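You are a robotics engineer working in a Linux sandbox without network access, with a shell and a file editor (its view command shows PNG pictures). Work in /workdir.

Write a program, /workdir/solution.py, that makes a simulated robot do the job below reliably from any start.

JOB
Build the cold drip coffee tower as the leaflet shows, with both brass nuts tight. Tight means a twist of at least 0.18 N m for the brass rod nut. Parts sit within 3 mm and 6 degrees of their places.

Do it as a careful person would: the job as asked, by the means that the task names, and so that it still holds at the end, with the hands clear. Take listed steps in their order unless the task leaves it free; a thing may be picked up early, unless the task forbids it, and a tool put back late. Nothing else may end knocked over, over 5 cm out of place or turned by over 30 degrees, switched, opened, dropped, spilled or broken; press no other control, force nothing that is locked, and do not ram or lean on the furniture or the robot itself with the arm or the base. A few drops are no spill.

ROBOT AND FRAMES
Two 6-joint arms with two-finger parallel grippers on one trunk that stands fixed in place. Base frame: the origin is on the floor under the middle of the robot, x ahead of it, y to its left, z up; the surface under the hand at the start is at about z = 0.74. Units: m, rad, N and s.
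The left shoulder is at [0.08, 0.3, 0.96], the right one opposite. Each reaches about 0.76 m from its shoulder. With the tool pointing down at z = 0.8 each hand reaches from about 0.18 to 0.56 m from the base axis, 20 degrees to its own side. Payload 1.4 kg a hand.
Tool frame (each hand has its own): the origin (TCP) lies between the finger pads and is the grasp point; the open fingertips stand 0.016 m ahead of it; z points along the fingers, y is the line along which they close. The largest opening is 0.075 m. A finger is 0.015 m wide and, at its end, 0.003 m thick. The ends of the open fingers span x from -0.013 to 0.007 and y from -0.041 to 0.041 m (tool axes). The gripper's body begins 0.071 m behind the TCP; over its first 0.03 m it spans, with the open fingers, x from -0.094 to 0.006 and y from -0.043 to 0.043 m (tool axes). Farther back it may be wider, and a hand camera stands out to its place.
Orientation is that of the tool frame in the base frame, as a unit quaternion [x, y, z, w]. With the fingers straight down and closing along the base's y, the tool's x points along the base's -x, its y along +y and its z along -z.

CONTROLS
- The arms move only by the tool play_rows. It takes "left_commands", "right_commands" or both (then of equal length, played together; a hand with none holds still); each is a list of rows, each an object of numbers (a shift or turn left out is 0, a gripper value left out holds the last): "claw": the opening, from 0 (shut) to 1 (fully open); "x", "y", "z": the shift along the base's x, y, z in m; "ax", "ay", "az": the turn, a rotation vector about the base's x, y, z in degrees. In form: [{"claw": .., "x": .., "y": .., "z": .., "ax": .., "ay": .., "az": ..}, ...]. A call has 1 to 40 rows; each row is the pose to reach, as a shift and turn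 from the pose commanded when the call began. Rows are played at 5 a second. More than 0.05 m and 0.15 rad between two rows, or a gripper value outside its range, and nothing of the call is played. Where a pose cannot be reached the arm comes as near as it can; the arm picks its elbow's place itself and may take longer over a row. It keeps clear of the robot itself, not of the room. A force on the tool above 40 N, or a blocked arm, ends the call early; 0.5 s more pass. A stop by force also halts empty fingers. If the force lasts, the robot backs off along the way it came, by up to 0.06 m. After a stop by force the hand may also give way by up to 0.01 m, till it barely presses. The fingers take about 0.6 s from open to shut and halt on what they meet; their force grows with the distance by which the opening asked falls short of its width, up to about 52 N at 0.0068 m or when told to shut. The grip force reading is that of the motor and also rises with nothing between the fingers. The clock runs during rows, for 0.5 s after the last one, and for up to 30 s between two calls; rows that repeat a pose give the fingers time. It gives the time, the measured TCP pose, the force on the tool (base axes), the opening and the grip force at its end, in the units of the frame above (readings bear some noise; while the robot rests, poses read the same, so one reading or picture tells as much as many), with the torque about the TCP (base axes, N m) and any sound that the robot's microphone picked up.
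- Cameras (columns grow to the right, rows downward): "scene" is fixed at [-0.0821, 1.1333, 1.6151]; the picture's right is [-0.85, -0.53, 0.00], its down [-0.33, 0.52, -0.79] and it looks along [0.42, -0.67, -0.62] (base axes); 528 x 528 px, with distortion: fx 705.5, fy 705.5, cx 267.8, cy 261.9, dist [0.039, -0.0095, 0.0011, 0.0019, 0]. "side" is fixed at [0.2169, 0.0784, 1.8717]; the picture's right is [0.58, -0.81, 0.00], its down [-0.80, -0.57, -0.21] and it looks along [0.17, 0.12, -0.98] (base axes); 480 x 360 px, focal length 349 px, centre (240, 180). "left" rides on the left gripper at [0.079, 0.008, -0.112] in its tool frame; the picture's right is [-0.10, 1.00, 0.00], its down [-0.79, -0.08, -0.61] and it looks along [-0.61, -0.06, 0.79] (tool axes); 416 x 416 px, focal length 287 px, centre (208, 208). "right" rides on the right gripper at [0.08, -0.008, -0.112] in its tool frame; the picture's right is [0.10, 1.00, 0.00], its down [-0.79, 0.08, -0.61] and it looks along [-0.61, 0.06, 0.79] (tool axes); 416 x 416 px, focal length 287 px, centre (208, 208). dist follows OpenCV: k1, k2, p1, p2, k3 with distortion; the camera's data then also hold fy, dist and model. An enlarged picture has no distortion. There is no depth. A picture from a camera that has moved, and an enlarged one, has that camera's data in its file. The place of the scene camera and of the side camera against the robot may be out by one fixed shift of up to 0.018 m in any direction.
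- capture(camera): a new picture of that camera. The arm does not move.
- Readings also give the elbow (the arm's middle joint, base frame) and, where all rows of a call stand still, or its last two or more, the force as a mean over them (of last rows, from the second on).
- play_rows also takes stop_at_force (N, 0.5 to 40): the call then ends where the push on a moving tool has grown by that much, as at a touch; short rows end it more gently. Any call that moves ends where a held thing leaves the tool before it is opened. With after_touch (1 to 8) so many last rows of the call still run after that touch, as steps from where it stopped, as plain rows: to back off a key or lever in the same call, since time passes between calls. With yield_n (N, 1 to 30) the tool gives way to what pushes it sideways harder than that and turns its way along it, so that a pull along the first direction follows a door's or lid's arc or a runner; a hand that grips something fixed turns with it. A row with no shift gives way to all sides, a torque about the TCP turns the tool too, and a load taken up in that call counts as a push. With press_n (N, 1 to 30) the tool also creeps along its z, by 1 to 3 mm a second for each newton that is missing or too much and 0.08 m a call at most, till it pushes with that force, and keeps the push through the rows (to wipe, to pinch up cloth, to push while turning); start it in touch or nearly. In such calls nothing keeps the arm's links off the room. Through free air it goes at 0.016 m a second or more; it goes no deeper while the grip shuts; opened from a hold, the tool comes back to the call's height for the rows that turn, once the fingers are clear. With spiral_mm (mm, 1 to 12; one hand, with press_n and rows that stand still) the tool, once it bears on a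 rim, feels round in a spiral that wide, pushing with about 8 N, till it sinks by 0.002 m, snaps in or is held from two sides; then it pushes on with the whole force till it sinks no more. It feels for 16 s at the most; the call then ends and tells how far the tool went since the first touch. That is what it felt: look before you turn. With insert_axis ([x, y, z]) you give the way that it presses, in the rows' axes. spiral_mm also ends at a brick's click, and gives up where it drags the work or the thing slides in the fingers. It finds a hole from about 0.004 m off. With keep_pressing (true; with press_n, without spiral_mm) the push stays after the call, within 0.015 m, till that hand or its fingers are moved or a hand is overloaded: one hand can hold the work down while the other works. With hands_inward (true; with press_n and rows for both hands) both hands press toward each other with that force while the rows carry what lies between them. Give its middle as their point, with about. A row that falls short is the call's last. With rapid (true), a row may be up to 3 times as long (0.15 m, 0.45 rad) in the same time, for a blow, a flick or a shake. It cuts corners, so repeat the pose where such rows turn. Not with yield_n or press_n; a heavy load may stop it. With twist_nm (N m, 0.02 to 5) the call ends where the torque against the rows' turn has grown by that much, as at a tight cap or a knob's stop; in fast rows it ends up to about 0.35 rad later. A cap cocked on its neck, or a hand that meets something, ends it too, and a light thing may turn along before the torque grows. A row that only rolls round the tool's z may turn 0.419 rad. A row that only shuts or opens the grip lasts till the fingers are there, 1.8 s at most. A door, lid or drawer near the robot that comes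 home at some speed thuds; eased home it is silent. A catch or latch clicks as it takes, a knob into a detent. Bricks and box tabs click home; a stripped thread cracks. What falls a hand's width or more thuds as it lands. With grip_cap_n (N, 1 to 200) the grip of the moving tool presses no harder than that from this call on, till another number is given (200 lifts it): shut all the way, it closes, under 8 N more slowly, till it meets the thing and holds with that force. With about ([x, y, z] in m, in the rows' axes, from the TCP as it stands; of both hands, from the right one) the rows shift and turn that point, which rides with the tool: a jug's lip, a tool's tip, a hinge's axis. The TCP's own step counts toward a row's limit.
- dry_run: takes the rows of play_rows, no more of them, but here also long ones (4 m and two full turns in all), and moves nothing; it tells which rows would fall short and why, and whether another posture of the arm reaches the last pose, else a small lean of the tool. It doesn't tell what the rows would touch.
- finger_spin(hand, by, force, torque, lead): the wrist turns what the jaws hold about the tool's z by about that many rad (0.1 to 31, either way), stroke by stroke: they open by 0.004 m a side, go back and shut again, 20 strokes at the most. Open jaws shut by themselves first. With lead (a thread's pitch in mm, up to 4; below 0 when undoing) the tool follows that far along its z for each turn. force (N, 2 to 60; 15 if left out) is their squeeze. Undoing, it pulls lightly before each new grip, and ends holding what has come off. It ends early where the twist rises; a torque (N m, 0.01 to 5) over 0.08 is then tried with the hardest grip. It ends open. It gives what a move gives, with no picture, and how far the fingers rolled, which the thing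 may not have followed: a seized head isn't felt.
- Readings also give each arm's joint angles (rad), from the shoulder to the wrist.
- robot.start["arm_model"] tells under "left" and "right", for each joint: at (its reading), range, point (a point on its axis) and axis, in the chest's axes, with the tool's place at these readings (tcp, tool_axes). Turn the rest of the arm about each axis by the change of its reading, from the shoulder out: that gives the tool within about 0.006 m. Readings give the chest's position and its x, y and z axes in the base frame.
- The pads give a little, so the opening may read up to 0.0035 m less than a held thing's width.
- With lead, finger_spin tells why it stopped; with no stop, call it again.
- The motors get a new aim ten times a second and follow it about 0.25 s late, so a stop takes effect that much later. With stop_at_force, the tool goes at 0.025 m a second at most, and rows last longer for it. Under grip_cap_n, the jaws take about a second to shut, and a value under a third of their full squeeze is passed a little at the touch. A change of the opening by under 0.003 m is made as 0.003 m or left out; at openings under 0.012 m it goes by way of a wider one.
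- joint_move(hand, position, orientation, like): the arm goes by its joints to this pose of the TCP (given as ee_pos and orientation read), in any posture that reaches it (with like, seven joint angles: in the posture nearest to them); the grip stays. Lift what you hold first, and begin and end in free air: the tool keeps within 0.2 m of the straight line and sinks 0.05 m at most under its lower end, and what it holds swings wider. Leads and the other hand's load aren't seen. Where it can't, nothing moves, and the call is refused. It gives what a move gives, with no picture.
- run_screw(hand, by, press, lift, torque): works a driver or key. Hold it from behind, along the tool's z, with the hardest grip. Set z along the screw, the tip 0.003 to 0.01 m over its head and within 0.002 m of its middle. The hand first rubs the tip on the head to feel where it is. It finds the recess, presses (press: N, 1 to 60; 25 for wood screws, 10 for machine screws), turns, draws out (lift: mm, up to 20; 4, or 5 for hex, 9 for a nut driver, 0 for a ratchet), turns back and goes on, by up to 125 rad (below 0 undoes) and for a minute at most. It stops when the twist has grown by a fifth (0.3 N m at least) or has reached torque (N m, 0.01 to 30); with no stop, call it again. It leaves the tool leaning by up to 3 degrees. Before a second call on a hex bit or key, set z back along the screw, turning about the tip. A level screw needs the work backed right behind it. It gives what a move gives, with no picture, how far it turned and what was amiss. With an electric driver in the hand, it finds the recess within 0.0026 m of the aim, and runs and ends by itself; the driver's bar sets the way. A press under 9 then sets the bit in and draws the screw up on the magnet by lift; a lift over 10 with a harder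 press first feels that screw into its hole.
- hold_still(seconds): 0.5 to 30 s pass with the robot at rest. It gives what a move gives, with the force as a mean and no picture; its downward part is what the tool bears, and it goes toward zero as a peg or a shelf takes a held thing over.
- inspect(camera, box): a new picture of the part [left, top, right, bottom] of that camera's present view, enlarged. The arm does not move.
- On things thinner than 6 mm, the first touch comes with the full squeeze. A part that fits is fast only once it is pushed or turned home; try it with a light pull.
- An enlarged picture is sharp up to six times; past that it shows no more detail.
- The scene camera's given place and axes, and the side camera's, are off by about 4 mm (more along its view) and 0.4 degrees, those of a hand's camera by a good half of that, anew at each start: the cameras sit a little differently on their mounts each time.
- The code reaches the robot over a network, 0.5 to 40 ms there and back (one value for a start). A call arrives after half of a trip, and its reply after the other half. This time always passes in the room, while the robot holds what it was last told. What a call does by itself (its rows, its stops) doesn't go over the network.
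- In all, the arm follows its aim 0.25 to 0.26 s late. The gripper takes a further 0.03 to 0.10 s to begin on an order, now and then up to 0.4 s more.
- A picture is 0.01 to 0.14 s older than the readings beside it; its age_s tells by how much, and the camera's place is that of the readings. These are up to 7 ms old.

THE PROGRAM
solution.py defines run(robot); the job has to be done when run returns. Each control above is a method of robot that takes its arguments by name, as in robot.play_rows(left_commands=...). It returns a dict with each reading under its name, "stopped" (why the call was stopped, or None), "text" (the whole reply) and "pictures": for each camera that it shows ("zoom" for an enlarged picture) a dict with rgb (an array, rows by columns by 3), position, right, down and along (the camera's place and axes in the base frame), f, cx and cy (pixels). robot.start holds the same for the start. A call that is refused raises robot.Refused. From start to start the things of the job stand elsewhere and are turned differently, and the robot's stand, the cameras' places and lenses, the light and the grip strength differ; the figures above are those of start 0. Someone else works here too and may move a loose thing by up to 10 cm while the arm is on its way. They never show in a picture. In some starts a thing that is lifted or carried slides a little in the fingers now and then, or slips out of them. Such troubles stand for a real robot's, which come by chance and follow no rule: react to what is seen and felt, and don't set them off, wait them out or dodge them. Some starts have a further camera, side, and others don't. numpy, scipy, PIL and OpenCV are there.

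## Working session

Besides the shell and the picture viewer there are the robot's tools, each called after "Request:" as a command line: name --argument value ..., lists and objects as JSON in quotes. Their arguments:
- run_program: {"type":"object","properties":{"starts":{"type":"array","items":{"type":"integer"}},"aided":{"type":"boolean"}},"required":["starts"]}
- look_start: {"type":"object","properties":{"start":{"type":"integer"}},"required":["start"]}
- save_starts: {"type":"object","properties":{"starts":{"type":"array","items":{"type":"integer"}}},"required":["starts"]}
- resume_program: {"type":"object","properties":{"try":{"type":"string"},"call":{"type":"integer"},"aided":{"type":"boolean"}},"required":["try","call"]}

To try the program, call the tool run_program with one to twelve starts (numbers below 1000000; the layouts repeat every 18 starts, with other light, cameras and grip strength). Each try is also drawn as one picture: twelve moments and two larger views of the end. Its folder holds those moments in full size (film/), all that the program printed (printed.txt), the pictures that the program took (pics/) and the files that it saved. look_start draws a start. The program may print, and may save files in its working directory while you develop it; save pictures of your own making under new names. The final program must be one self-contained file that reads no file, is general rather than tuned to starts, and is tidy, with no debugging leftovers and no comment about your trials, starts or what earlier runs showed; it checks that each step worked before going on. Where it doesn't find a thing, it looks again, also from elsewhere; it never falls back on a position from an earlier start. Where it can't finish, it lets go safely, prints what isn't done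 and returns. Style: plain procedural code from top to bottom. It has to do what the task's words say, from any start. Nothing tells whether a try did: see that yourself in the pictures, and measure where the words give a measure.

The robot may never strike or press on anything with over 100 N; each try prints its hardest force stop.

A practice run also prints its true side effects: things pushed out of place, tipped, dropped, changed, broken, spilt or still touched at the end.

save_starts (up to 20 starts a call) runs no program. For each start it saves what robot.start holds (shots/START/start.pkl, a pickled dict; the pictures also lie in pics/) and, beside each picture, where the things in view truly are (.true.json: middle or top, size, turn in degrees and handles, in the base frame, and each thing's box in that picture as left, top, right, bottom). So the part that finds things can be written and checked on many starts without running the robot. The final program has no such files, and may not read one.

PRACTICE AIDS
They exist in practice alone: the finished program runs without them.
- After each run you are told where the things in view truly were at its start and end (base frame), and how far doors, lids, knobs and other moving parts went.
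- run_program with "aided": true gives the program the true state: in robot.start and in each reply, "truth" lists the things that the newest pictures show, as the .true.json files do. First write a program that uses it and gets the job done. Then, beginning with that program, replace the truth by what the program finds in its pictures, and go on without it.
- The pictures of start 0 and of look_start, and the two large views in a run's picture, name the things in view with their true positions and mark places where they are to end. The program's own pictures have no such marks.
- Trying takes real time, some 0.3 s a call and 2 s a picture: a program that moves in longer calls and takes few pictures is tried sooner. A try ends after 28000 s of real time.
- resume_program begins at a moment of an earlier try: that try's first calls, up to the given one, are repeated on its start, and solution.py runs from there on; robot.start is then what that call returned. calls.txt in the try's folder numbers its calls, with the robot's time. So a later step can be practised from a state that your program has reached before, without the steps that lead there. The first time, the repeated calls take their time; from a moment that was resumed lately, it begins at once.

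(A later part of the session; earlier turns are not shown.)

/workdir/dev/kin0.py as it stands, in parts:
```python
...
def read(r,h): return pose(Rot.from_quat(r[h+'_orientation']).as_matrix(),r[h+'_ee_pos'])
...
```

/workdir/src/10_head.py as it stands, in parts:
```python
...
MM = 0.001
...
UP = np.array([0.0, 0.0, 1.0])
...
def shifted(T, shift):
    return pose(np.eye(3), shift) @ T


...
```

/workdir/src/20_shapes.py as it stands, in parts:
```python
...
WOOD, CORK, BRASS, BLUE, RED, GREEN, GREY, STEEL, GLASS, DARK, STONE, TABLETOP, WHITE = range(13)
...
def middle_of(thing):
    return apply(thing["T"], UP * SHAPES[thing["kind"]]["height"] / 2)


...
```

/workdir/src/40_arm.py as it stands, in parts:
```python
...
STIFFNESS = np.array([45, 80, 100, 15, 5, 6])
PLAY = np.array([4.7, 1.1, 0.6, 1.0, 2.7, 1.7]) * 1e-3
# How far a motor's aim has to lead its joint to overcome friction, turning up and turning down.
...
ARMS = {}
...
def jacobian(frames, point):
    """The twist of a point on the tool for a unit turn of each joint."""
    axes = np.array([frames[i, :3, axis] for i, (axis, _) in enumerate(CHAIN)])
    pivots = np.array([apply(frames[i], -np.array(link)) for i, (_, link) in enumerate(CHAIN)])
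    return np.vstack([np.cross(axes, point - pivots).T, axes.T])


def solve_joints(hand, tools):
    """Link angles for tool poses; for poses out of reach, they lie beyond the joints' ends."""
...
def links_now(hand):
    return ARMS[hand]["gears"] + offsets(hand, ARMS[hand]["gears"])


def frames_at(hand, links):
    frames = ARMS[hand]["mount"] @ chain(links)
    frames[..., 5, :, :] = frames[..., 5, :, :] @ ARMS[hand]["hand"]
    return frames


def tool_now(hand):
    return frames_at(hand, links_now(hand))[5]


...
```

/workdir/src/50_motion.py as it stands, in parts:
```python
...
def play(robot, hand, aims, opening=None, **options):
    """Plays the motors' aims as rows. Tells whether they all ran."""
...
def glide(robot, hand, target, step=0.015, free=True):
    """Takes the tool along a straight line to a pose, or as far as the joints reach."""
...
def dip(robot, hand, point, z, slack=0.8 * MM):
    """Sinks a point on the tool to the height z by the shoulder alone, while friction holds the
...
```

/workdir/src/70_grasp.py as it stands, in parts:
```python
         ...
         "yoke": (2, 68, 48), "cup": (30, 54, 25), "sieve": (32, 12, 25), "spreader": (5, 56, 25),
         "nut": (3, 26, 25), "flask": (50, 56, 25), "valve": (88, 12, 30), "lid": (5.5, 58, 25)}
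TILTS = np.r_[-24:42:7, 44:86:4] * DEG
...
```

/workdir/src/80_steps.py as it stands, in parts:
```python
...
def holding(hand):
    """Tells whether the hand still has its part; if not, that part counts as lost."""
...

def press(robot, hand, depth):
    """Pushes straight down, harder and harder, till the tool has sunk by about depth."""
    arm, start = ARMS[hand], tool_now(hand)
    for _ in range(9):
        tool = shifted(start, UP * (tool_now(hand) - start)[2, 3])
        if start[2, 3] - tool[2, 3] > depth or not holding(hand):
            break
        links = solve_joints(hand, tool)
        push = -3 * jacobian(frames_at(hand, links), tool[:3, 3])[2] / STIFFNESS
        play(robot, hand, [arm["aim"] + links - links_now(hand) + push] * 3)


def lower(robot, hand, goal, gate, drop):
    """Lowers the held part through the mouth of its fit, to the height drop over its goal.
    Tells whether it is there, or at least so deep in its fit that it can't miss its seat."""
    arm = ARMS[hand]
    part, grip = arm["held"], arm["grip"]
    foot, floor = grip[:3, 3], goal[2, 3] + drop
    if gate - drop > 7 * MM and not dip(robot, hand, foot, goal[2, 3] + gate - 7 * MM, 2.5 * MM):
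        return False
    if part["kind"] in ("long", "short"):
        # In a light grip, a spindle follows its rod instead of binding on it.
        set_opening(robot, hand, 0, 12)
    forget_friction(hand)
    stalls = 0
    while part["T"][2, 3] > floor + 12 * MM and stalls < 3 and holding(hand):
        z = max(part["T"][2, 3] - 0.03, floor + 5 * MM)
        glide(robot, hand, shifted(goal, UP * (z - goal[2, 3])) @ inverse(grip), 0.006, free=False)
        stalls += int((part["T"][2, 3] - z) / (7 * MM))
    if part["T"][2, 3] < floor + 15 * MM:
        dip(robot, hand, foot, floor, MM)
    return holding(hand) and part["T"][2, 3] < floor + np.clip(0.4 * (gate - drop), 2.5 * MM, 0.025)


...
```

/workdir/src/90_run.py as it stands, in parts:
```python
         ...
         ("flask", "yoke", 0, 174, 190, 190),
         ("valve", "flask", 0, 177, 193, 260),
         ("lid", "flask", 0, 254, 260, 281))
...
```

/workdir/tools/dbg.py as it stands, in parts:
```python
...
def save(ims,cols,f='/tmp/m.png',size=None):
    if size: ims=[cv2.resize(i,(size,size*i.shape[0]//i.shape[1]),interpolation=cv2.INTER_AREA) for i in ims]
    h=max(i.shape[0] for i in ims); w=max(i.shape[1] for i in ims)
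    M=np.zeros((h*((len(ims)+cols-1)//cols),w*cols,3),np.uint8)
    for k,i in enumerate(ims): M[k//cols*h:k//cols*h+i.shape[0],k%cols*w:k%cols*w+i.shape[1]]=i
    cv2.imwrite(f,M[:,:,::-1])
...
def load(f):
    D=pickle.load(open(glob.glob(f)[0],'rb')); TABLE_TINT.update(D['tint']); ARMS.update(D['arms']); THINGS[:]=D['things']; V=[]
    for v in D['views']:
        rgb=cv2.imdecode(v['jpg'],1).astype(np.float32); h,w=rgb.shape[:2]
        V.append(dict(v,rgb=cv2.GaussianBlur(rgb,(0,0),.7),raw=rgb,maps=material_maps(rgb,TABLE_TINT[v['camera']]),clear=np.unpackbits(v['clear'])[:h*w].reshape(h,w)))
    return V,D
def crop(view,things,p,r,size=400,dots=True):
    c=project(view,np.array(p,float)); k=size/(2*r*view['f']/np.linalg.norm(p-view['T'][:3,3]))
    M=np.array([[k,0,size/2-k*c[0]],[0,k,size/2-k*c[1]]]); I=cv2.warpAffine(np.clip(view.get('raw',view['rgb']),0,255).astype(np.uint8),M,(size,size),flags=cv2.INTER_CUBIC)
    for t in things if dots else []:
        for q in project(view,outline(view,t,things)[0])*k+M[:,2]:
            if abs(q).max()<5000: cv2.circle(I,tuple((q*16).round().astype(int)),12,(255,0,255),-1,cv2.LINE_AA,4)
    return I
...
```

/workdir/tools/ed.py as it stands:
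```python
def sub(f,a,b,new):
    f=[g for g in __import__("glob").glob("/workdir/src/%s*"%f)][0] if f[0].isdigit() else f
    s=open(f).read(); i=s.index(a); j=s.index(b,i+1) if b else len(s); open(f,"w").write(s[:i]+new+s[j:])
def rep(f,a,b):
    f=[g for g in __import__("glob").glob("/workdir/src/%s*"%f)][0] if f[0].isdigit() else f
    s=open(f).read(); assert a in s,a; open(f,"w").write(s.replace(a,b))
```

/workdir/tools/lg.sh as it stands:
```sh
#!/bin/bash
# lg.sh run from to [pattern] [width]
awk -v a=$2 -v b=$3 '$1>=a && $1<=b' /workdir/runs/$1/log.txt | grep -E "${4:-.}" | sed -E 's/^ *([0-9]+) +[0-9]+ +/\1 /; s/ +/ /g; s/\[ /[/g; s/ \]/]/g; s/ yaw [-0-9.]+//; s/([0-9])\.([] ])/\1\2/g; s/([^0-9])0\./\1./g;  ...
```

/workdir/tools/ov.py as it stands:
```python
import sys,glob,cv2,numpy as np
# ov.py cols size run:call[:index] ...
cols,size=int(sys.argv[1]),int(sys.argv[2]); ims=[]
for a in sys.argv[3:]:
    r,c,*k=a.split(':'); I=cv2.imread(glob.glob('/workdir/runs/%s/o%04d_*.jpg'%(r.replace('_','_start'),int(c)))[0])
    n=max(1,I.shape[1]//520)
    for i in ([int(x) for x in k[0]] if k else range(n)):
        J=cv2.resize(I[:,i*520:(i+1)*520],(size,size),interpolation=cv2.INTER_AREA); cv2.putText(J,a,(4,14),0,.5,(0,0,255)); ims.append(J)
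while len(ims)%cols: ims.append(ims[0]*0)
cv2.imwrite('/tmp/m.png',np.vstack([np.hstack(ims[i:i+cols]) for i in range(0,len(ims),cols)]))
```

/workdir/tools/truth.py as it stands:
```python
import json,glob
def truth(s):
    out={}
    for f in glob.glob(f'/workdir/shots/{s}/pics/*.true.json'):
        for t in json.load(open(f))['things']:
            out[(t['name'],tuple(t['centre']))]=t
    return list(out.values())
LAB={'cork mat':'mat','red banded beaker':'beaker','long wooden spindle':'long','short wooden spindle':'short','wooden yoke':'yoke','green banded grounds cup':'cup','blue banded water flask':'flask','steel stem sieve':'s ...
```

Request:
run_program --starts '[3,13,9,21,31,2,15]' --aided true

```text
start 3: the program ran to its end; ended at 282 s after 165 calls; force stops 0; side effects: none; picture: runs/023_start3/film.png
truly, at the start (base frame, m): cork mat middle [0.624, 0.123, 0.744], turned -88.0 degrees; red banded beaker middle [0.555, -0.117, 0.772], turned 150.0 degrees; long wooden spindle middle [0.454, 0.241, 0.784], turned -79.0 degrees; short wooden spindle middle [0.401, 0.461, 0.771], turned 68.0 degrees; wooden yoke middle [0.509, 0.368, 0.745], turned -74.0 degrees; long wooden spindle middle [0.697, -0.167, 0.784], turned 13.0 degrees; short wooden spindle middle [0.411, -0.2, 0.771], turned -1.0 degrees; wooden yoke middle [0.33, -0.095, 0.745], turned -101.0 degrees; green banded grounds cup middle [0.342, 0.372, 0.768], turned -73.0 degrees; blue banded water flask middle [0.393, 0.165, 0.783], turned -7.0 degrees; steel stem sieve middle [0.596, 0.0, 0.761], turned -147.0 degrees; white drip spreader middle [0.489, -0.314, 0.747], turned 163.0 degrees; blue drip valve middle [0.601, -0.234, 0.792], turned 171.0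 degrees; wooden flask lid middle [0.618, 0.261, 0.747], turned -86.0 degrees; brass rod nut middle [0.629, 0.361, 0.748], turned 172.0 degrees; brass rod nut middle [0.413, 0.103, 0.748], turned 173.0 degrees
truly, at the end (base frame, m): cork mat middle [0.624, 0.123, 0.744], turned -88.0 degrees; red banded beaker middle [0.555, -0.117, 0.772], turned 150.0 degrees; long wooden spindle middle [0.454, 0.241, 0.784], turned -79.0 degrees; short wooden spindle middle [0.401, 0.461, 0.771], turned 68.0 degrees; wooden yoke middle [0.509, 0.368, 0.745], turned -74.0 degrees; long wooden spindle middle [0.697, -0.167, 0.784], turned 13.0 degrees; short wooden spindle middle [0.411, -0.2, 0.771], turned -1.0 degrees; wooden yoke middle [0.33, -0.095, 0.745], turned -101.0 degrees; green banded grounds cup middle [0.342, 0.372, 0.768], turned -73.0 degrees; blue banded water flask middle [0.391, 0.161, 0.783], turned -6.0 degrees; steel stem sieve middle [0.596, 0.0, 0.761], turned -147.0 degrees; white drip spreader middle [0.489, -0.314, 0.747], turned 163.0 degrees; blue drip valve middle [0.392, 0.161, 0.796], turned -141.0 degrees; wooden flask lid middle [0.391, 0.161, 0.827], turned -102.0 degrees; brass rod nut middle [0.629, 0.361, 0.748], turned 172.0 degrees; brass rod nut middle [0.413, 0.103, 0.748], turned 173.0 degrees
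step -1  165   282 end real 311 cpu 46 mem 329

start 13: the program ran to its end; ended at 312 s after 189 calls; force stops 0; side effects: none; picture: runs/023_start13/film.png
truly, at the start (base frame, m): cork mat middle [0.337, 0.055, 0.744], turned 102.0 degrees; red banded beaker middle [0.396, -0.216, 0.772], turned 11.0 degrees; long wooden spindle middle [0.607, 0.333, 0.784], turned -41.0 degrees; short wooden spindle middle [0.585, 0.27, 0.771], turned 85.0 degrees; wooden yoke middle [0.376, 0.338, 0.745], turned 111.0 degrees; long wooden spindle middle [0.733, -0.379, 0.784], turned -98.0 degrees; short wooden spindle middle [0.632, -0.189, 0.771], turned -105.0 degrees; wooden yoke middle [0.493, -0.35, 0.745], turned -91.0 degrees; green banded grounds cup middle [0.418, 0.155, 0.768], turned -20.0 degrees; blue banded water flask middle [0.516, 0.349, 0.783], turned 132.0 degrees; steel stem sieve middle [0.612, -0.042, 0.761], turned 11.0 degrees; white drip spreader middle [0.387, -0.482, 0.747], turned 136.0 degrees; blue drip valve middle [0.347, -0.371, 0.792], turned 46.0 degrees; wooden flask lid middle [0.612, 0.495, 0.747], turned -73.0 degrees; brass rod nut middle [0.315, 0.175, 0.748], turned -150.0 degrees; brass rod nut middle [0.413, -0.078, 0.748], turned -99.0 degrees
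truly, at the end (base frame, m): cork mat middle [0.337, 0.055, 0.744], turned 102.0 degrees; red banded beaker middle [0.396, -0.216, 0.772], turned 11.0 degrees; long wooden spindle middle [0.607, 0.333, 0.784], turned -41.0 degrees; short wooden spindle middle [0.585, 0.27, 0.771], turned 85.0 degrees; wooden yoke middle [0.376, 0.338, 0.745], turned 111.0 degrees; long wooden spindle middle [0.733, -0.379, 0.784], turned -98.0 degrees; short wooden spindle middle [0.632, -0.189, 0.771], turned -105.0 degrees; wooden yoke middle [0.493, -0.35, 0.745], turned -91.0 degrees; green banded grounds cup middle [0.418, 0.155, 0.768], turned -20.0 degrees; blue banded water flask middle [0.518, 0.349, 0.783], turned 131.0 degrees; steel stem sieve middle [0.612, -0.042, 0.761], turned 11.0 degrees; white drip spreader middle [0.387, -0.482, 0.747], turned 136.0 degrees; blue drip valve middle [0.517, 0.349, 0.796], turned 117.0 degrees; wooden flask lid middle [0.517, 0.349, 0.827], turned -86.0 degrees; brass rod nut middle [0.315, 0.175, 0.748], turned -150.0 degrees; brass rod nut middle [0.413, -0.078, 0.748], turned -99.0 degrees
step -1  189   312 end real 345 cpu 48 mem 333

start 9: the program ran to its end; ended at 344 s after 215 calls; force stops 0; side effects: none; picture: runs/023_start9/film.png
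truly, at the start (base frame, m): cork mat middle [0.268, 0.229, 0.744], turned 127.0 degrees; red banded beaker middle [0.558, -0.328, 0.772], turned 78.0 degrees; long wooden spindle middle [0.417, 0.332, 0.784], turned -72.0 degrees; short wooden spindle middle [0.531, 0.403, 0.771], turned 48.0 degrees; wooden yoke middle [0.411, 0.199, 0.745], turned -75.0 degrees; long wooden spindle middle [0.522, -0.175, 0.784], turned 39.0 degrees; short wooden spindle middle [0.344, -0.481, 0.771], turned 82.0 degrees; wooden yoke middle [0.399, -0.317, 0.745], turned 109.0 degrees; green banded grounds cup middle [0.271, 0.077, 0.768], turned -116.0 degrees; blue banded water flask middle [0.578, 0.334, 0.783], turned -2.0 degrees; steel stem sieve middle [0.525, -0.492, 0.761], turned 129.0 degrees; white drip spreader middle [0.271, -0.233, 0.747], turned -39.0 degrees; blue drip valve middle [0.578, -0.011, 0.792], turned 156.0 degrees; wooden flask lid middle [0.779, 0.215, 0.747], turned 58.0 degrees; brass rod nut middle [0.37, -0.191, 0.748], turned 167.0 degrees; brass rod nut middle [0.583, -0.203, 0.748], turned -158.0 degrees
truly, at the end (base frame, m): cork mat middle [0.268, 0.229, 0.744], turned 127.0 degrees; red banded beaker middle [0.558, -0.328, 0.772], turned 78.0 degrees; long wooden spindle middle [0.417, 0.332, 0.784], turned -72.0 degrees; short wooden spindle middle [0.531, 0.403, 0.771], turned 48.0 degrees; wooden yoke middle [0.411, 0.199, 0.745], turned -75.0 degrees; long wooden spindle middle [0.522, -0.175, 0.784], turned 39.0 degrees; short wooden spindle middle [0.344, -0.481, 0.771], turned 82.0 degrees; wooden yoke middle [0.399, -0.317, 0.745], turned 109.0 degrees; green banded grounds cup middle [0.271, 0.077, 0.768], turned -116.0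 degrees; blue banded water flask middle [0.578, 0.334, 0.783], turned 0.0 degrees; steel stem sieve middle [0.525, -0.492, 0.761], turned 129.0 degrees; white drip spreader middle [0.271, -0.233, 0.747], turned -39.0 degrees; blue drip valve middle [0.579, 0.334, 0.796], turned -133.0 degrees; wooden flask lid middle [0.577, 0.334, 0.827], turned 82.0 degrees; brass rod nut middle [0.37, -0.191, 0.748], turned 167.0 degrees; brass rod nut middle [0.583, -0.203, 0.748], turned -158.0 degrees
step -1  215   344 end real 384 cpu 50 mem 341

start 21: the program ran to its end; ended at 304 s after 190 calls; force stops 0; side effects: none; picture: runs/023_start21/film.png
truly, at the start (base frame, m): cork mat middle [0.624, 0.123, 0.744], turned -88.0 degrees; red banded beaker middle [0.555, -0.118, 0.772], turned 150.0 degrees; long wooden spindle middle [0.454, 0.241, 0.784], turned -79.0 degrees; short wooden spindle middle [0.401, 0.461, 0.771], turned 68.0 degrees; wooden yoke middle [0.509, 0.368, 0.745], turned -74.0 degrees; long wooden spindle middle [0.697, -0.167, 0.784], turned 13.0 degrees; short wooden spindle middle [0.411, -0.2, 0.771], turned -1.0 degrees; wooden yoke middle [0.33, -0.096, 0.745], turned -101.0 degrees; green banded grounds cup middle [0.342, 0.372, 0.768], turned -73.0 degrees; blue banded water flask middle [0.393, 0.165, 0.783], turned -7.0 degrees; steel stem sieve middle [0.596, 0.0, 0.761], turned -147.0 degrees; white drip spreader middle [0.489, -0.314, 0.747], turned 163.0 degrees; blue drip valve middle [0.601, -0.234, 0.792], turned 171.0 degrees; wooden flask lid middle [0.619, 0.261, 0.747], turned -86.0 degrees; brass rod nut middle [0.629, 0.361, 0.748], turned 172.0 degrees; brass rod nut middle [0.413, 0.103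, 0.748], turned 173.0 degrees
truly, at the end (base frame, m): cork mat middle [0.624, 0.123, 0.744], turned -88.0 degrees; red banded beaker middle [0.555, -0.118, 0.772], turned 150.0 degrees; long wooden spindle middle [0.454, 0.241, 0.784], turned -79.0 degrees; short wooden spindle middle [0.401, 0.461, 0.771], turned 68.0 degrees; wooden yoke middle [0.509, 0.368, 0.745], turned -74.0 degrees; long wooden spindle middle [0.697, -0.167, 0.784], turned 13.0 degrees; short wooden spindle middle [0.411, -0.2, 0.771], turned -1.0 degrees; wooden yoke middle [0.33, -0.096, 0.745], turned -101.0 degrees; green banded grounds cup middle [0.342, 0.372, 0.768], turned -73.0 degrees; blue banded water flask middle [0.39, 0.162, 0.783], turned -6.0 degrees; steel stem sieve middle [0.596, 0.0, 0.761], turned -147.0 degrees; white drip spreader middle [0.489, -0.314, 0.747], turned 163.0 degrees; blue drip valve middle [0.391, 0.162, 0.796], turned -141.0 degrees; wooden flask lid middle [0.391, 0.162, 0.827], turned -98.0 degrees; brass rod nut middle [0.629, 0.361, 0.748], turned 172.0 degrees; brass rod nut middle [0.413, 0.103, 0.748], turned 173.0 degrees
step -1  190   304 end real 346 cpu 48 mem 328

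start 31: the program ran to its end; ended at 303 s after 193 calls; force stops 0; side effects: none; picture: runs/023_start31/film.png
truly, at the start (base frame, m): cork mat middle [0.337, 0.055, 0.744], turned 102.0 degrees; red banded beaker middle [0.396, -0.216, 0.772], turned 11.0 degrees; long wooden spindle middle [0.607, 0.333, 0.784], turned -41.0 degrees; short wooden spindle middle [0.585, 0.27, 0.771], turned 85.0 degrees; wooden yoke middle [0.376, 0.338, 0.745], turned 111.0 degrees; long wooden spindle middle [0.733, -0.379, 0.784], turned -98.0 degrees; short wooden spindle middle [0.632, -0.189, 0.771], turned -105.0 degrees; wooden yoke middle [0.493, -0.35, 0.745], turned -91.0 degrees; green banded grounds cup middle [0.418, 0.155, 0.768], turned -20.0 degrees; blue banded water flask middle [0.516, 0.349, 0.783], turned 132.0 degrees; steel stem sieve middle [0.612, -0.042, 0.761], turned 11.0 degrees; white drip spreader middle [0.387, -0.482, 0.747], turned 136.0 degrees; blue drip valve middle [0.347, -0.371, 0.792], turned 46.0 degrees; wooden flask lid middle [0.612, 0.495, 0.747], turned -73.0 degrees; brass rod nut middle [0.315, 0.175, 0.748], turned -150.0 degrees; brass rod nut middle [0.413, -0.078, 0.748], turned -99.0 degrees
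truly, at the end (base frame, m): cork mat middle [0.337, 0.055, 0.744], turned 102.0 degrees; red banded beaker middle [0.396, -0.216, 0.772], turned 11.0 degrees; long wooden spindle middle [0.607, 0.333, 0.784], turned -41.0 degrees; short wooden spindle middle [0.585, 0.27, 0.771], turned 85.0 degrees; wooden yoke middle [0.376, 0.338, 0.745], turned 111.0 degrees; long wooden spindle middle [0.733, -0.379, 0.784], turned -98.0 degrees; short wooden spindle middle [0.632, -0.189, 0.771], turned -105.0 degrees; wooden yoke middle [0.493, -0.35, 0.745], turned -91.0 degrees; green banded grounds cup middle [0.418, 0.155, 0.768], turned -20.0 degrees; blue banded water flask middle [0.516, 0.349, 0.783], turned 131.0 degrees; steel stem sieve middle [0.612, -0.042, 0.761], turned 11.0 degrees; white drip spreader middle [0.387, -0.482, 0.747], turned 136.0 degrees; blue drip valve middle [0.517, 0.35, 0.797], turned 117.0 degrees; wooden flask lid middle [0.516, 0.349, 0.827], turned -86.0 degrees; brass rod nut middle [0.315, 0.175, 0.748], turned -150.0 degrees; brass rod nut middle [0.413, -0.078, 0.748], turned -99.0 degrees
step -1  193   303 end real 335 cpu 43 mem 334

start 2: the program ran to its end; ended at 458 s after 310 calls; force stops 0; side effects: none; picture: runs/023_start2/film.png
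truly, at the start (base frame, m): cork mat middle [0.32, 0.029, 0.744], turned 141.0 degrees; red banded beaker middle [0.32, 0.21, 0.772], turned 98.0 degrees; long wooden spindle middle [0.297, 0.455, 0.784], turned -95.0 degrees; short wooden spindle middle [0.495, 0.295, 0.771], turned -33.0 degrees; wooden yoke middle [0.47, 0.52, 0.745], turned 80.0 degrees; long wooden spindle middle [0.61, -0.096, 0.784], turned -26.0 degrees; short wooden spindle middle [0.612, -0.001, 0.771], turned -150.0 degrees; wooden yoke middle [0.435, -0.147, 0.745], turned -51.0 degrees; green banded grounds cup middle [0.419, 0.377, 0.768], turned -87.0 degrees; blue banded water flask middle [0.659, 0.56, 0.783], turned 123.0 degrees; steel stem sieve middle [0.373, 0.109, 0.761], turned 12.0 degrees; white drip spreader middle [0.718, -0.174, 0.747], turned 78.0 degrees; blue drip valve middle [0.613, -0.309, 0.792], turned 167.0 degrees; wooden flask lid middle [0.347, 0.55, 0.747], turned -160.0 degrees; brass rod nut middle [0.65, 0.206, 0.748], turned 54.0 degrees; brass rod nut middle [0.515, 0.348, 0.748], turned -58.0 degrees
truly, at the end (base frame, m): cork mat middle [0.32, 0.029, 0.744], turned 141.0 degrees; red banded beaker middle [0.32, 0.21, 0.772], turned 98.0 degrees; long wooden spindle middle [0.297, 0.455, 0.784], turned -95.0 degrees; short wooden spindle middle [0.495, 0.295, 0.771], turned -33.0 degrees; wooden yoke middle [0.47, 0.52, 0.745], turned 80.0 degrees; long wooden spindle middle [0.61, -0.096, 0.784], turned -26.0 degrees; short wooden spindle middle [0.612, -0.001, 0.771], turned -150.0 degrees; wooden yoke middle [0.435, -0.147, 0.745], turned -51.0 degrees; green banded grounds cup middle [0.419, 0.377, 0.768], turned -87.0 degrees; blue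 banded water flask middle [0.657, 0.56, 0.783], turned 125.0 degrees; steel stem sieve middle [0.373, 0.109, 0.761], turned 12.0 degrees; white drip spreader middle [0.419, -0.337, 0.747], turned 60.0 degrees; blue drip valve middle [0.658, 0.561, 0.797], turned -83.0 degrees; wooden flask lid middle [0.657, 0.561, 0.827], turned -165.0 degrees; brass rod nut middle [0.65, 0.206, 0.748], turned 54.0 degrees; brass rod nut middle [0.515, 0.348, 0.748], turned -58.0 degrees
step -1  310   458 end real 499 cpu 79 mem 399

start 15: the program ran to its end; ended at 614 s after 418 calls; force stops 0; side effects: none; picture: runs/023_start15/film.png
truly, at the start (base frame, m): cork mat middle [0.77, 0.404, 0.744], turned -161.0 degrees; red banded beaker middle [0.677, -0.45, 0.772], turned -125.0 degrees; long wooden spindle middle [0.709, 0.175, 0.784], turned 0.0 degrees; short wooden spindle middle [0.535, 0.412, 0.771], turned 174.0 degrees; wooden yoke middle [0.593, 0.262, 0.745], turned 94.0 degrees; long wooden spindle middle [0.535, -0.334, 0.784], turned 172.0 degrees; short wooden spindle middle [0.46, -0.352, 0.771], turned 43.0 degrees; wooden yoke middle [0.643, -0.205, 0.745], turned 75.0 degrees; green banded grounds cup middle [0.485, -0.043, 0.768], turned -122.0 degrees; blue banded water flask middle [0.476, 0.093, 0.783], turned -175.0 degrees; steel stem sieve middle [0.472, -0.163, 0.761], turned -13.0 degrees; white drip spreader middle [0.473, -0.249, 0.747], turned 142.0 degrees; blue drip valve middle [0.567, -0.453, 0.792], turned 54.0 degrees; wooden flask lid middle [0.455, 0.281, 0.747], turned -123.0 degrees; brass rod nut middle [0.715, 0.119, 0.748], turned 5.0 degrees; brass rod nut middle [0.469, 0.167, 0.748], turned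 84.0 degrees
truly, at the end (base frame, m): cork mat middle [0.606, 0.01, 0.764], turned -169.0 degrees; red banded beaker middle [0.603, 0.011, 0.801], turned -118.0 degrees; long wooden spindle middle [0.604, 0.08, 0.804], turned -8.0 degrees; short wooden spindle middle [0.535, 0.412, 0.771], turned 174.0 degrees; wooden yoke middle [0.604, 0.01, 0.853], turned 90.0 degrees; long wooden spindle middle [0.604, -0.06, 0.804], turned -168.0 degrees; short wooden spindle middle [0.46, -0.352, 0.771], turned 43.0 degrees; wooden yoke middle [0.643, -0.205, 0.745], turned 75.0 degrees; green banded grounds cup middle [0.485, -0.043, 0.768], turned -122.0 degrees; blue banded water flask middle [0.476, 0.093, 0.783], turned -175.0 degrees; steel stem sieve middle [0.472, -0.163, 0.761], turned -13.0 degrees; white drip spreader middle [0.473, -0.249, 0.747], turned 142.0 degrees; blue drip valve middle [0.567, -0.453, 0.792], turned 54.0 degrees; wooden flask lid middle [0.455, 0.281, 0.747], turned -123.0 degrees; brass rod nut middle [0.715, 0.119, 0.748], turned 5.0 degrees; brass rod nut middle [0.469, 0.167, 0.748], turned 84.0 degrees
step 5  418   614 end real 708 cpu 77 mem 329
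```

```bash
cd /workdir; for s in 3 13 9 21 31 2; do echo "== $s"; tools/lg.sh 023_start$s 70 999 "plan |lower|press|RESULT|SOUND|TEXT|STOP" 120 | grep -v "^$" | awk '!/press T.*lag \[.*\]$/ || 1' | head -14; done; tools/lg.sh 023_start15 300 999 "plan|lower|TRUTH|seated" 120
```

```text
== 3
82 plan valve [604.8 -233.2 740] ('right', 'tilt 64', T) 3.7s
96 TEXT left hand out of reach, approached as far as the arm can: row 14 (row 14: the arm would meet the robot's body; s
113 lower T 5 [-2.1 -3.1 1.7 -.9 .5 -.1] F [-3.3, -4.0, 5.4]
115 press T [-2 -2.9 2.3 -.9 .4 -.1] F [1.3, 1.4, 1.3] lag [-1 1 0 -1 -2 1]
121 RESULT T
121 plan lid [621 264.9 740] ('left', 'tilt 25', T) 3.6s
155 lower T 3 [-2.9 .5 .7 .1 .6 .3] F [-4.3, 2.1, 2.2]
157 press T [-2.9 .8 .7 .2 .6 .2] F [-.3, .7, .1] lag [-0 -0 0 -1 1 -2]
165 RESULT T
== 13
82 plan valve [348.2 -376 740] ('left', 'tilt 72', T) 2.0s
118 lower F 3 [-.7 -.6 11.9 -.2 .1 0] F [-1.3, -.5, 7.3]
120 press T [-.8 .3 11.3 -.2 .2 .1] F [-3.5, -1.3, 9.3] lag [2 43 14 59 7 4]
122 press T [-1 -2.2 10.5 -.2 .3 -.1] F [-2.7, .7, 10.8] lag [6 58 25 98 8 4]
124 press T [-.7 -.8 9.8 -.2 .1 -0] F [-1.0, -1.0, 11.7] lag [6 71 33 145 7 4]
126 press T [-1.7 -.4 5.3 -.3 .3 0] F [-.9, -1.0, 13.2] lag [5 72 42 202 6 4]
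128 press T [-3.6 -.3 .4 -.3 .8 .1] F [.5, .0, 13.4] lag [3 78 50 243 5 4]
130 press T [-6.2 -1.3 -5.6 -.4 1.2 -0] F [-.9, -.3, 16.6] lag [3 88 53 280 4 4]
132 press T [-3.3 -1.5 -6.7 -.3 .3 -.1] F [-3.2, -.4, 18.5] lag [4 105 53 328 2 4]
134 press T [-5.6 -1.9 -11.7 -.3 .9 -.1] F [-6.1, -1.4, 22.1] lag [5 115 54 372 -0 5]
136 press T [5.6 1.4 1.2 .1 -1.6 .1] F [-2.5, -.8, 3.6] lag [-3 10 8 26 1 -2]
142 RESULT T
142 plan lid [619.7 495.5 740] ('left', 'tilt 32', T) 2.1s
180 lower T 2 [-1.6 -.2 .2 -.2 .6 -.1] F [-3.8, -.6, 2.7]
== 9
82 plan valve [581.6 -22 740] ('left', 'tilt 64', T) 1.8s
109 lower F 4 [-1 -.4 12.3 -.2 .4 -.1] F [-6.5, 1.0, 7.3]
111 press T [-4.5 -.5 1.4 -.1 1.4 -.3] F [-1.1, 1.0, 5.0] lag [-5 38 16 48 25 -11]
113 press T [-3.2 -.8 .7 -.3 1.1 -.3] F [-1.1, .0, 11.0] lag [-6 60 30 65 36 -11]
115 press T [-.9 -.4 -.4 -.2 .3 -.4] F [-2.4, .1, 13.3] lag [-9 77 38 108 47 -14]
117 press T [-.9 -.4 -1 -.3 .3 -.4] F [-4.2, 1.1, 15.6] lag [-12 95 46 149 57 -16]
119 press T [-.7 -.8 -2.3 -.2 .3 -.4] F [-4.7, .8, 19.1] lag [-13 110 54 192 68 -19]
121 press T [-.7 -.7 -3.4 -.2 .3 -.4] F [-7.8, 1.4, 21.1] lag [-15 126 63 235 79 -21]
123 press T [-2.1 -.5 -8.4 -.2 .6 -.4] F [-6.1, 1.1, 23.4] lag [-17 134 71 280 90 -24]
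125 press T [5.9 -.2 1.5 -.1 -1.2 -0] F [-3.3, .9, 3.8] lag [2 10 2 21 9 -0]
131 RESULT T
131 plan lid [789.2 201.1 740] None 1.3s
141 plan lid [788.9 201.3 740] None 1.1s
151 plan lid [788.8 201.2 740] None 1.6s
== 21
82 plan valve [606 -232.8 740] ('right', 'tilt 64', T) 3.0s
96 TEXT left hand out of reach, approached as far as the arm can: row 13 (row 13: the arm would meet the robot's body; s
135 lower T 7 [-2.4 -3 1.1 -.6 .8 0] F [-3.1, -4.6, 6.0]
137 press T [-1.1 -3.6 1.7 -.5 .8 -.2] F [.3, -.1, .5] lag [2 1 1 -1 -1 -1]
144 RESULT T
144 plan lid [621.5 266 740] ('left', 'tilt 25', T) 3.4s
178 lower T 4 [-1 -.5 2.4 -.4 .6 -0] F [-6.0, 2.9, 5.9]
180 press T [.1 1.6 1.4 .1 .5 .2] F [-5.1, 2.9, 7.9] lag [1 49 14 20 20 -11]
182 press T [.9 2 1.9 .1 .3 .4] F [-.6, -.1, 2.6] lag [-1 1 -0 2 2 1]
190 RESULT T
== 31
82 plan valve [347.1 -376.3 740] ('left', 'tilt 72', T) 3.7s
119 lower F 4 [-.6 -.6 11.7 -.2 .5 -.1] F [-2.0, -.5, 6.6]
121 press T [-.3 -2.3 10.8 -.1 .6 -.2] F [-3.3, .1, 9.2] lag [9 47 15 65 -14 -0]
123 press T [.4 -.8 10 -.1 .3 -.1] F [-1.7, -2.3, 10.8] lag [9 55 25 119 -13 -0]
125 press T [.1 -1.2 9.2 -.1 .4 -.1] F [-2.9, -2.0, 12.5] lag [11 67 36 166 -13 -0]
127 press T [-.5 -.7 7.2 -.1 .6 -.1] F [-1.9, -1.5, 13.7] lag [12 74 46 216 -12 -1]
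129 press T [-2.1 .2 3.3 -.2 .8 .1] F [1.4, -2.0, 12.3] lag [10 79 54 265 -11 -1]
131 press T [-4.7 .2 -1.6 -.2 1.2 .1] F [-.9, -1.3, 16.4] lag [8 88 57 310 -10 -2]
133 press T [-5.4 .2 -6.6 -.3 1.4 0] F [-2.4, -1.6, 17.5] lag [4 100 60 347 -12 -2]
135 press T [-7.3 .4 -13.1 -.3 1.9 .1] F [-4.0, -.9, 21.7] lag [1 112 64 375 -11 -2]
137 press T [4.6 1.3 -.2 -0 -.7 .1] F [-1.2, -.5, 2.0] lag [1 10 9 26 -0 0]
144 RESULT T
144 plan lid [619.9 494 740] ('left', 'tilt 32', T) 2.1s
183 lower T 2 [-2.3 -.5 .8 -.3 .7 .1] F [-2.8, -.4, 3.6]
== 2
75 plan spreader [722.8 -171.3 740] ('right', 'tilt 52', F) 1.4s
101 lower T 3 [-.9 -1 1.7 .2 .3 -.4] F [-.1, .2, 6.3]
107 RESULT T
113 plan valve [617.7 -308.2 740] ('right', 'tilt 64', F) 6.4s
135 lower T 1 [-2.9 -4.4 1 -.7 .4 -.2] F [-.8, .3, 1.0]
137 press T [-2.7 -4.3 .9 -.7 .4 -.2] F [.5, .6, -.6] lag [0 -1 1 0 1 1]
141 plan valve [375.6 -25.4 740] ('left', 'tilt 64', T) 2.7s
183 lower F 4 [-.8 1.1 10.9 .3 .3 .1] F [-5.3, -3.1, 6.4]
185 press T [.2 1.8 10.1 .4 .1 .1] F [-6.3, -2.9, 8.5] lag [-5 68 16 62 10 -11]
187 press T [1.3 3 8.3 .6 -.2 .1] F [-7.3, -2.5, 9.9] lag [-5 83 28 120 11 -12]
189 press T [.1 3.7 7 .6 0 .2] F [-6.4, -2.7, 10.9] lag [-7 100 41 171 13 -14]
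191 press T [-1.1 3.3 4.6 .5 .3 .3] F [-5.4, -2.4, 15.0] lag [-9 116 54 216 15 -16]
193 press T [-4 1.9 -4.7 .2 .9 .3] F [-3.1, -.4, 14.4] lag [-12 125 62 265 17 -16]
195 press T [-4.8 2.5 -6 .1 .9 .4] F [-1.5, .6, 16.1] lag [-15 151 73 291 18 -17]
331 lower F 3 [-.2 1.5 179.1 .1 .4 .4] F [-4.1, -1.9, 4.5]
355 lower T 11 [-1.3 -.6 1.8 -.1 .8 -.2] F [-1.9, .3, 3.5]
361 TRUTH long wooden spindle [.604, -.06, .804] [.76, .848] 0 -168.0
361 seated T
361 plan yoke [596 277.4 740] ('left', 'tilt 48', T) 4.2s
375 plan yoke [596.4 278.4 740] ('left', 'tilt 48', T) 4.0s
387 plan_placing T .068
411 lower T 7 [-0 .3 76.1 -.1 -.2 .1] F [-6.7, 3.7, 2.1]
418 TRUTH wooden yoke [.604, .01, .853] [.848, .858] 0 90.0
418 seated T
```

```bash
cd /workdir && for s in 13 9 2; do echo "== $s"; awk '/STEP valve/,/STEP lid/' runs/023_start$s/log.txt | grep -E "dip|TRUTH" | sed -E 's/^ *([0-9]+) +[0-9]+ +/\1 /; s/ +/ /g; s/\[ /[/g; s/0\././g' | cut -c1-120 | tail -13; done; tools/lg.sh 023_start9 130 220 "plan|found|draw|dip" 120; tools/lg.sh 023_start15 361 388 . 150;  tools/lg.sh 023_start3 90 99 TEXT 250
```

```text
== 13
94 dip True 3 -2.7 dq [-1 17 0 0 0 0] lag [-3 36 5 12 7 7]
118 dip False 3 2.9 dq [-2 26 1 -11 -2 -1] lag [4 29 5 14 9 5]
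119 TRUTH flask [.517, .349, .783] [.74, .826] 0 valve [.516, .349, .807] [.755, .859] 1 sk lid [.612, .495, .747] [.74,
121 TRUTH flask [.517, .349, .783] [.74, .826] 0 valve [.516, .349, .807] [.755, .859] 1 sk lid [.612, .495, .747] [.74,
123 TRUTH flask [.517, .349, .783] [.74, .826] 0 valve [.516, .349, .807] [.755, .859] 1 sk lid [.612, .495, .747] [.74,
125 TRUTH flask [.517, .349, .783] [.74, .826] 0 valve [.517, .349, .807] [.755, .859] 1 sk lid [.612, .495, .747] [.74,
127 TRUTH flask [.517, .349, .783] [.74, .826] 0 valve [.517, .349, .804] [.751, .856] 1 sk lid [.612, .495, .747] [.74,
129 TRUTH flask [.517, .349, .783] [.74, .826] 0 valve [.517, .349, .8] [.748, .852] 1 sk lid [.612, .495, .747] [.74, .
131 TRUTH flask [.517, .349, .783] [.74, .826] 0 valve [.517, .349, .796] [.744, .848] 1 sk lid [.612, .495, .747] [.74,
133 TRUTH flask [.518, .349, .783] [.74, .827] 1 valve [.518, .349, .796] [.744, .849] 2 sk lid [.612, .495, .747] [.74,
135 TRUTH flask [.518, .349, .783] [.74, .827] 1 valve [.518, .349, .796] [.744, .849] 2 sk lid [.612, .495, .747] [.74,
137 TRUTH flask [.519, .349, .783] [.74, .827] 1 valve [.518, .349, .797] [.744, .849] 2 sk lid [.612, .495, .747] [.74,
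142 TRUTH blue drip valve [.517, .349, .796] [.744, .848] 1 117.0
== 9
90 dip True 2 .2 dq [0 7 0 0 0 0] lag [-4 27 9 -2 -10 10]
109 dip False 4 3.3 dq [0 20 -2 -2 -1 -2] lag [-4 43 7 5 10 -9]
110 TRUTH flask [.578, .334, .783] [.74, .826] 0 valve [.577, .335, .807] [.755, .859] 0 sk lid [.779, .215, .747] [.74,
112 TRUTH flask [.575, .335, .783] [.74, .826] 0 valve [.575, .335, .796] [.744, .849] 2 sk lid [.779, .215, .747] [.74,
114 TRUTH flask [.575, .335, .783] [.74, .826] 0 valve [.576, .335, .796] [.744, .849] 1 sk lid [.779, .215, .747] [.74,
116 TRUTH flask [.577, .334, .783] [.74, .826] 0 valve [.578, .334, .796] [.744, .848] 0 sk lid [.779, .215, .747] [.74,
118 TRUTH flask [.577, .334, .783] [.74, .826] 0 valve [.578, .334, .796] [.744, .848] 0 sk lid [.779, .215, .747] [.74,
120 TRUTH flask [.577, .334, .783] [.74, .827] 1 valve [.579, .335, .796] [.744, .849] 1 sk lid [.779, .215, .747] [.74,
122 TRUTH flask [.578, .334, .783] [.74, .827] 1 valve [.579, .335, .796] [.744, .849] 1 sk lid [.779, .215, .747] [.74,
124 TRUTH flask [.578, .334, .783] [.74, .827] 1 valve [.58, .335, .796] [.744, .849] 2 sk lid [.779, .215, .747] [.74, 
126 TRUTH flask [.579, .334, .783] [.74, .827] 1 valve [.581, .335, .796] [.744, .849] 2 sk lid [.779, .215, .747] [.74,
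131 TRUTH blue drip valve [.579, .334, .796] [.744, .848] 0 -133.0
== 2
152 dip True 1 .8 dq [-1 11 -1 0 -2 -2] lag [6 17 4 5 5 -11]
182 dip True 3 2.5 dq [1 19 1 -2 0 0] lag [-5 38 4 8 11 -11]
183 dip False 1 1.9 dq [0 3 0 -6 0 0] lag [-4 49 4 14 10 -11]
184 TRUTH flask [.659, .56, .783] [.74, .826] 0 valve [.659, .56, .807] [.755, .859] 1 sk lid [.347, .55, .747] [.74, .7
186 TRUTH flask [.659, .56, .783] [.74, .827] 1 valve [.66, .561, .807] [.755, .859] 1 sk lid [.347, .55, .747] [.74, .7
188 TRUTH flask [.659, .56, .783] [.74, .826] 0 valve [.66, .561, .806] [.754, .859] 2 sk lid [.347, .55, .747] [.74, .7
190 TRUTH flask [.659, .56, .783] [.74, .826] 0 valve [.66, .561, .806] [.754, .859] 2 sk lid [.347, .55, .747] [.74, .7
192 TRUTH flask [.659, .56, .783] [.74, .826] 0 valve [.66, .561, .806] [.754, .859] 2 sk lid [.347, .55, .747] [.74, .7
194 TRUTH flask [.659, .56, .783] [.74, .826] 0 valve [.659, .56, .798] [.745, .85] 2 sk lid [.347, .55, .747] [.74, .75
196 TRUTH flask [.659, .56, .783] [.74, .826] 0 valve [.659, .56, .798] [.745, .85] 2 sk lid [.347, .55, .747] [.74, .75
198 TRUTH flask [.659, .56, .783] [.74, .827] 1 valve [.661, .56, .797] [.744, .85] 4 sk lid [.347, .55, .747] [.74, .75
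200 TRUTH flask [.66, .56, .783] [.74, .827] 1 valve [.661, .561, .797] [.744, .85] 4 sk lid [.347, .55, .747] [.74, .75
209 TRUTH blue drip valve [.66, .56, .797] [.744, .849] 3 -85.0
131 plan lid [789.2 201.1 740] None 1.3s
137 draw_nearer T
141 found T [788.9 201.3 747.5] [0 0 1] .67
141 plan lid [788.9 201.3 740] None 1.1s
144 found F [788.9 201.3 747.5] [0 0 1] .29
147 draw_nearer T
151 found T [788.8 201.2 747.5] [0 0 1] .63
151 plan lid [788.8 201.2 740] None 1.6s
160 dip T 2 -1.2 dq [0 13 -3 2 0 0] lag [5 29 -2 5 -5 -6]
162 draw_nearer T
166 found T [723.7 211.3 747.5] [0 0 1] .75
166 plan lid [723.7 211.3 740] ('left', 'tilt 52', T) 1.8s
177 dip T 3 -3.1 dq [-1 17 -2 2 0 0] lag [-3 33 6 4 -3 8]
205 dip T 2 -.9 dq [0 11 -1 2 0 0] lag [6 25 5 3 -4 -5]
361 refit long 2 [-70.6 .1 19.2] lean [-.1 0] moved [-.1 -.3 -.8 .1 -0 0] le .99/.6 [-.9 -.2 -1.1] sc .96/.7 [0 -0 -0] si 1.00/.6 [-.1 -0 0]
361 TRUTH long wooden spindle [.604, -.06, .804] [.76, .848] 0 -168.0
361 seated T
361 ==== STEP 4 ('yoke', 'base', 0, 108, 200, 200) real 616
361 plan yoke [596 277.4 740] ('left', 'tilt 48', T) 4.2s
367 refit yoke 2 [253.7 12.5 0] lean [0 0] moved [0 0 0 0 0 -.1] le 1.00/.9 [.1 -2.5 .1] sc 1.00/.2 [0 -.2 0] si 1.00/.3 [-.1 0 0]
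369 refit yoke 1 [254.7 12.1 0] lean [0 0] moved [.3 1 0 0 0 .3] le .98/1.0 [.8 -1.6 .5]
372 poise T 3 [1.3 -.5 0 -.1 -.1 .2] h 9.1 el 1.70
374 dip F 2 7.8 dq [0 3 0 -2 0 0] lag [-5 47 5 17 -9 -2]
375 pick F
375 plan yoke [596.4 278.4 740] ('left', 'tilt 48', T) 4.0s
379 refit yoke 2 [253.4 12.4 0] lean [0 0] moved [-.3 -1.2 0 0 0 -.3] le 1.00/.9 [.1 -.6 -.3] sc .96/.2 [.1 -.2 0] si .99/.3 [-.1 -0 0]
381 refit yoke 1 [255.1 12.4 0] lean [0 0] moved [-0 1.7 0 0 0 .3] le 1.00/1.0 [.1 -1.1 .2]
383 poise T 2 [.1 -.5 0 -.4 .1 -.2] h 5.0 el 1.69
385 dip T 2 -.6 dq [2 11 0 0 0 0] lag [2 26 6 7 6 -2]
386 opening (0, 48) .0667 43.4
387 pick T
387 plan_placing T .068
96 TEXT left hand out of reach, approached as far as the arm can: row 14 (row 14: the arm would meet the robot's body; short by .005 m and .035 rad)
```

```bash
cd /workdir && python3 - <<'E'
exec(open('/workdir/tools/ed.py').read())
sub('80','def press(robot','    if part["kind"] in ("long", "short"):','''def press(robot, hand, depth):
    """Pushes straight down, 3 N harder at a time, till the tool has sunk by depth. Then it eases off."""
    arm, start = ARMS[hand], tool_now(hand)
    for force in range(3, 28, 3):
        links = solve_joints(hand, shifted(start, UP * (tool_now(hand) - start)[2, 3]))
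        push = -3 * jacobian(frames_at(hand, links), start[:3, 3])[2] / STIFFNESS
        done = play(robot, hand, [arm["aim"] + links - links_now(hand) + push] * 3)
        gained = (start - tool_now(hand))[2, 3] - force * FLEX
        if gained > depth or not (done and holding(hand)):
            break
    glide(robot, hand, shifted(start, -UP * gained), free=False)


def lower(robot, hand, goal, gate, drop):
    """Lowers the held part through the mouth of its fit, to the height drop over its goal.
    Tells whether it is there, or at least so deep in its fit that it can't miss its seat."""
    arm = ARMS[hand]
    part, grip = arm["held"], arm["grip"]
    foot, floor = grip[:3, 3], goal[2, 3] + drop
    entered = gate - drop <= 7 * MM or dip(robot, hand, foot, goal[2, 3] + gate - 7 * MM, 2.5 * MM)
    if part["kind"] in ("valve", "sieve") and gate:
        # A plug may sit tight in its vessel's neck.
        dip(robot, hand, foot, floor, MM)
        for _ in range(2):
            if holding(hand) and floor + 3.5 * MM < part["T"][2, 3] < goal[2, 3] + gate:
                press(robot, hand, part["T"][2, 3] - floor - 3 * MM)
        return holding(hand) and part["T"][2, 3] < floor + 6 * MM
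    if not entered:
        return False
''')
rep('40','PLAY = np.array(','''# How far the fingertips give under a newton without the motors' readings showing it.
FLEX = 0.3 * MM
PLAY = np.array(''')
rep('70','"valve": (88, 12, 30)','"valve": (88, 12, 48)')
rep('90','("valve", "flask", 0, 177, 193, 260)','("valve", "flask", 0, 178, 193, 260)')
E
tools/lg.sh 023_start9 131 160 "refit" 150; python3 tools/ov.py 4 380 023_9:134 023_9:136 023_9:144 023_9:157 2>&1 | tail -1; ls runs/023_start9/o01[3-5]*
```

```text
131 refit valve 2 [377.4 -125.1 3.9] lean [0 .2] moved [1.2 -.1 .9 -0 -.2 0] sc .90/.9 [.1 -.1 0] si .87/.8 [.2 -.3 -0]
134 refit lid 2 [257.2 -326.5 0] lean [0 0] moved [-.2 .1 0 0 0 0] le .68/1.0 [2.3 -2.6 -1.7] si .95/.4 [-.1 .1 -0]
136 refit lid 0 [259.7 -324.8 0] lean [0 0] moved [-1.7 2.5 0 0 0 0] le .56/1.0 [.2 -.3 -.5]
144 refit lid 2 [257.3 -326.5 0] lean [0 0] moved [.1 0 0 0 0 0] le .66/1.0 [2.4 -3.9 -1.6] si .95/.4 [-.1 .1 -0]
146 refit lid 0 [261.2 -325.9 0] lean [0 0] moved [-.5 3.9 0 0 0 0] le .53/1.0 [0 -.4 -.8]
154 refit lid 2 [257.2 -326.5 0] lean [0 0] moved [.2 .1 0 0 0 0] le .64/1.0 [2.3 -2.7 -1.5] si .98/.4 [-.1 .1 -0]
156 refit lid 1 [261.2 -326 0] lean [0 0] moved [-.4 4 0 0 0 0] le .59/1.0 [0 -.4 -.3]
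IndexError: list index out of range
runs/023_start9/o0131_valve.jpg
runs/023_start9/o0134_lid.jpg
runs/023_start9/o0136_lid.jpg
runs/023_start9/o0144_lid.jpg
runs/023_start9/o0146_lid.jpg
runs/023_start9/o0154_lid.jpg
runs/023_start9/o0156_lid.jpg
```

```bash
cd /workdir && grep -n "FLEX" src/*.py | head && cat > /tmp/a.py <<'E'
exec(open('tools/dbg.py').read())
ims=[];ms=[]
for f,i in (('023_start9/v0134',0),('023_start9/v0154',0),('023_start3/'+sorted(glob.glob('runs/023_start3/v*lid*'))[0].split('/')[-1][:5],0),('023_start3/'+sorted(glob.glob('runs/023_start3/v*lid*'))[2].split('/')[-1][:5],0)):
    V,D=load('runs/'+f+'*'); t=D['thing']; v=V[i]
    ims.append(crop(v,[t],middle_of(t),.045,380)); ms.append(crop(dict(v,raw=np.dstack([v['maps'][WOOD]]*3)),[t],middle_of(t),.045,380,False))
save(ims+ms,4)
E
python3 /tmp/a.py
```

```text
src/40_arm.py:16:FLEX = 0.3 * MM
src/80_steps.py:117:        gained = (start - tool_now(hand))[2, 3] - force * FLEX
```

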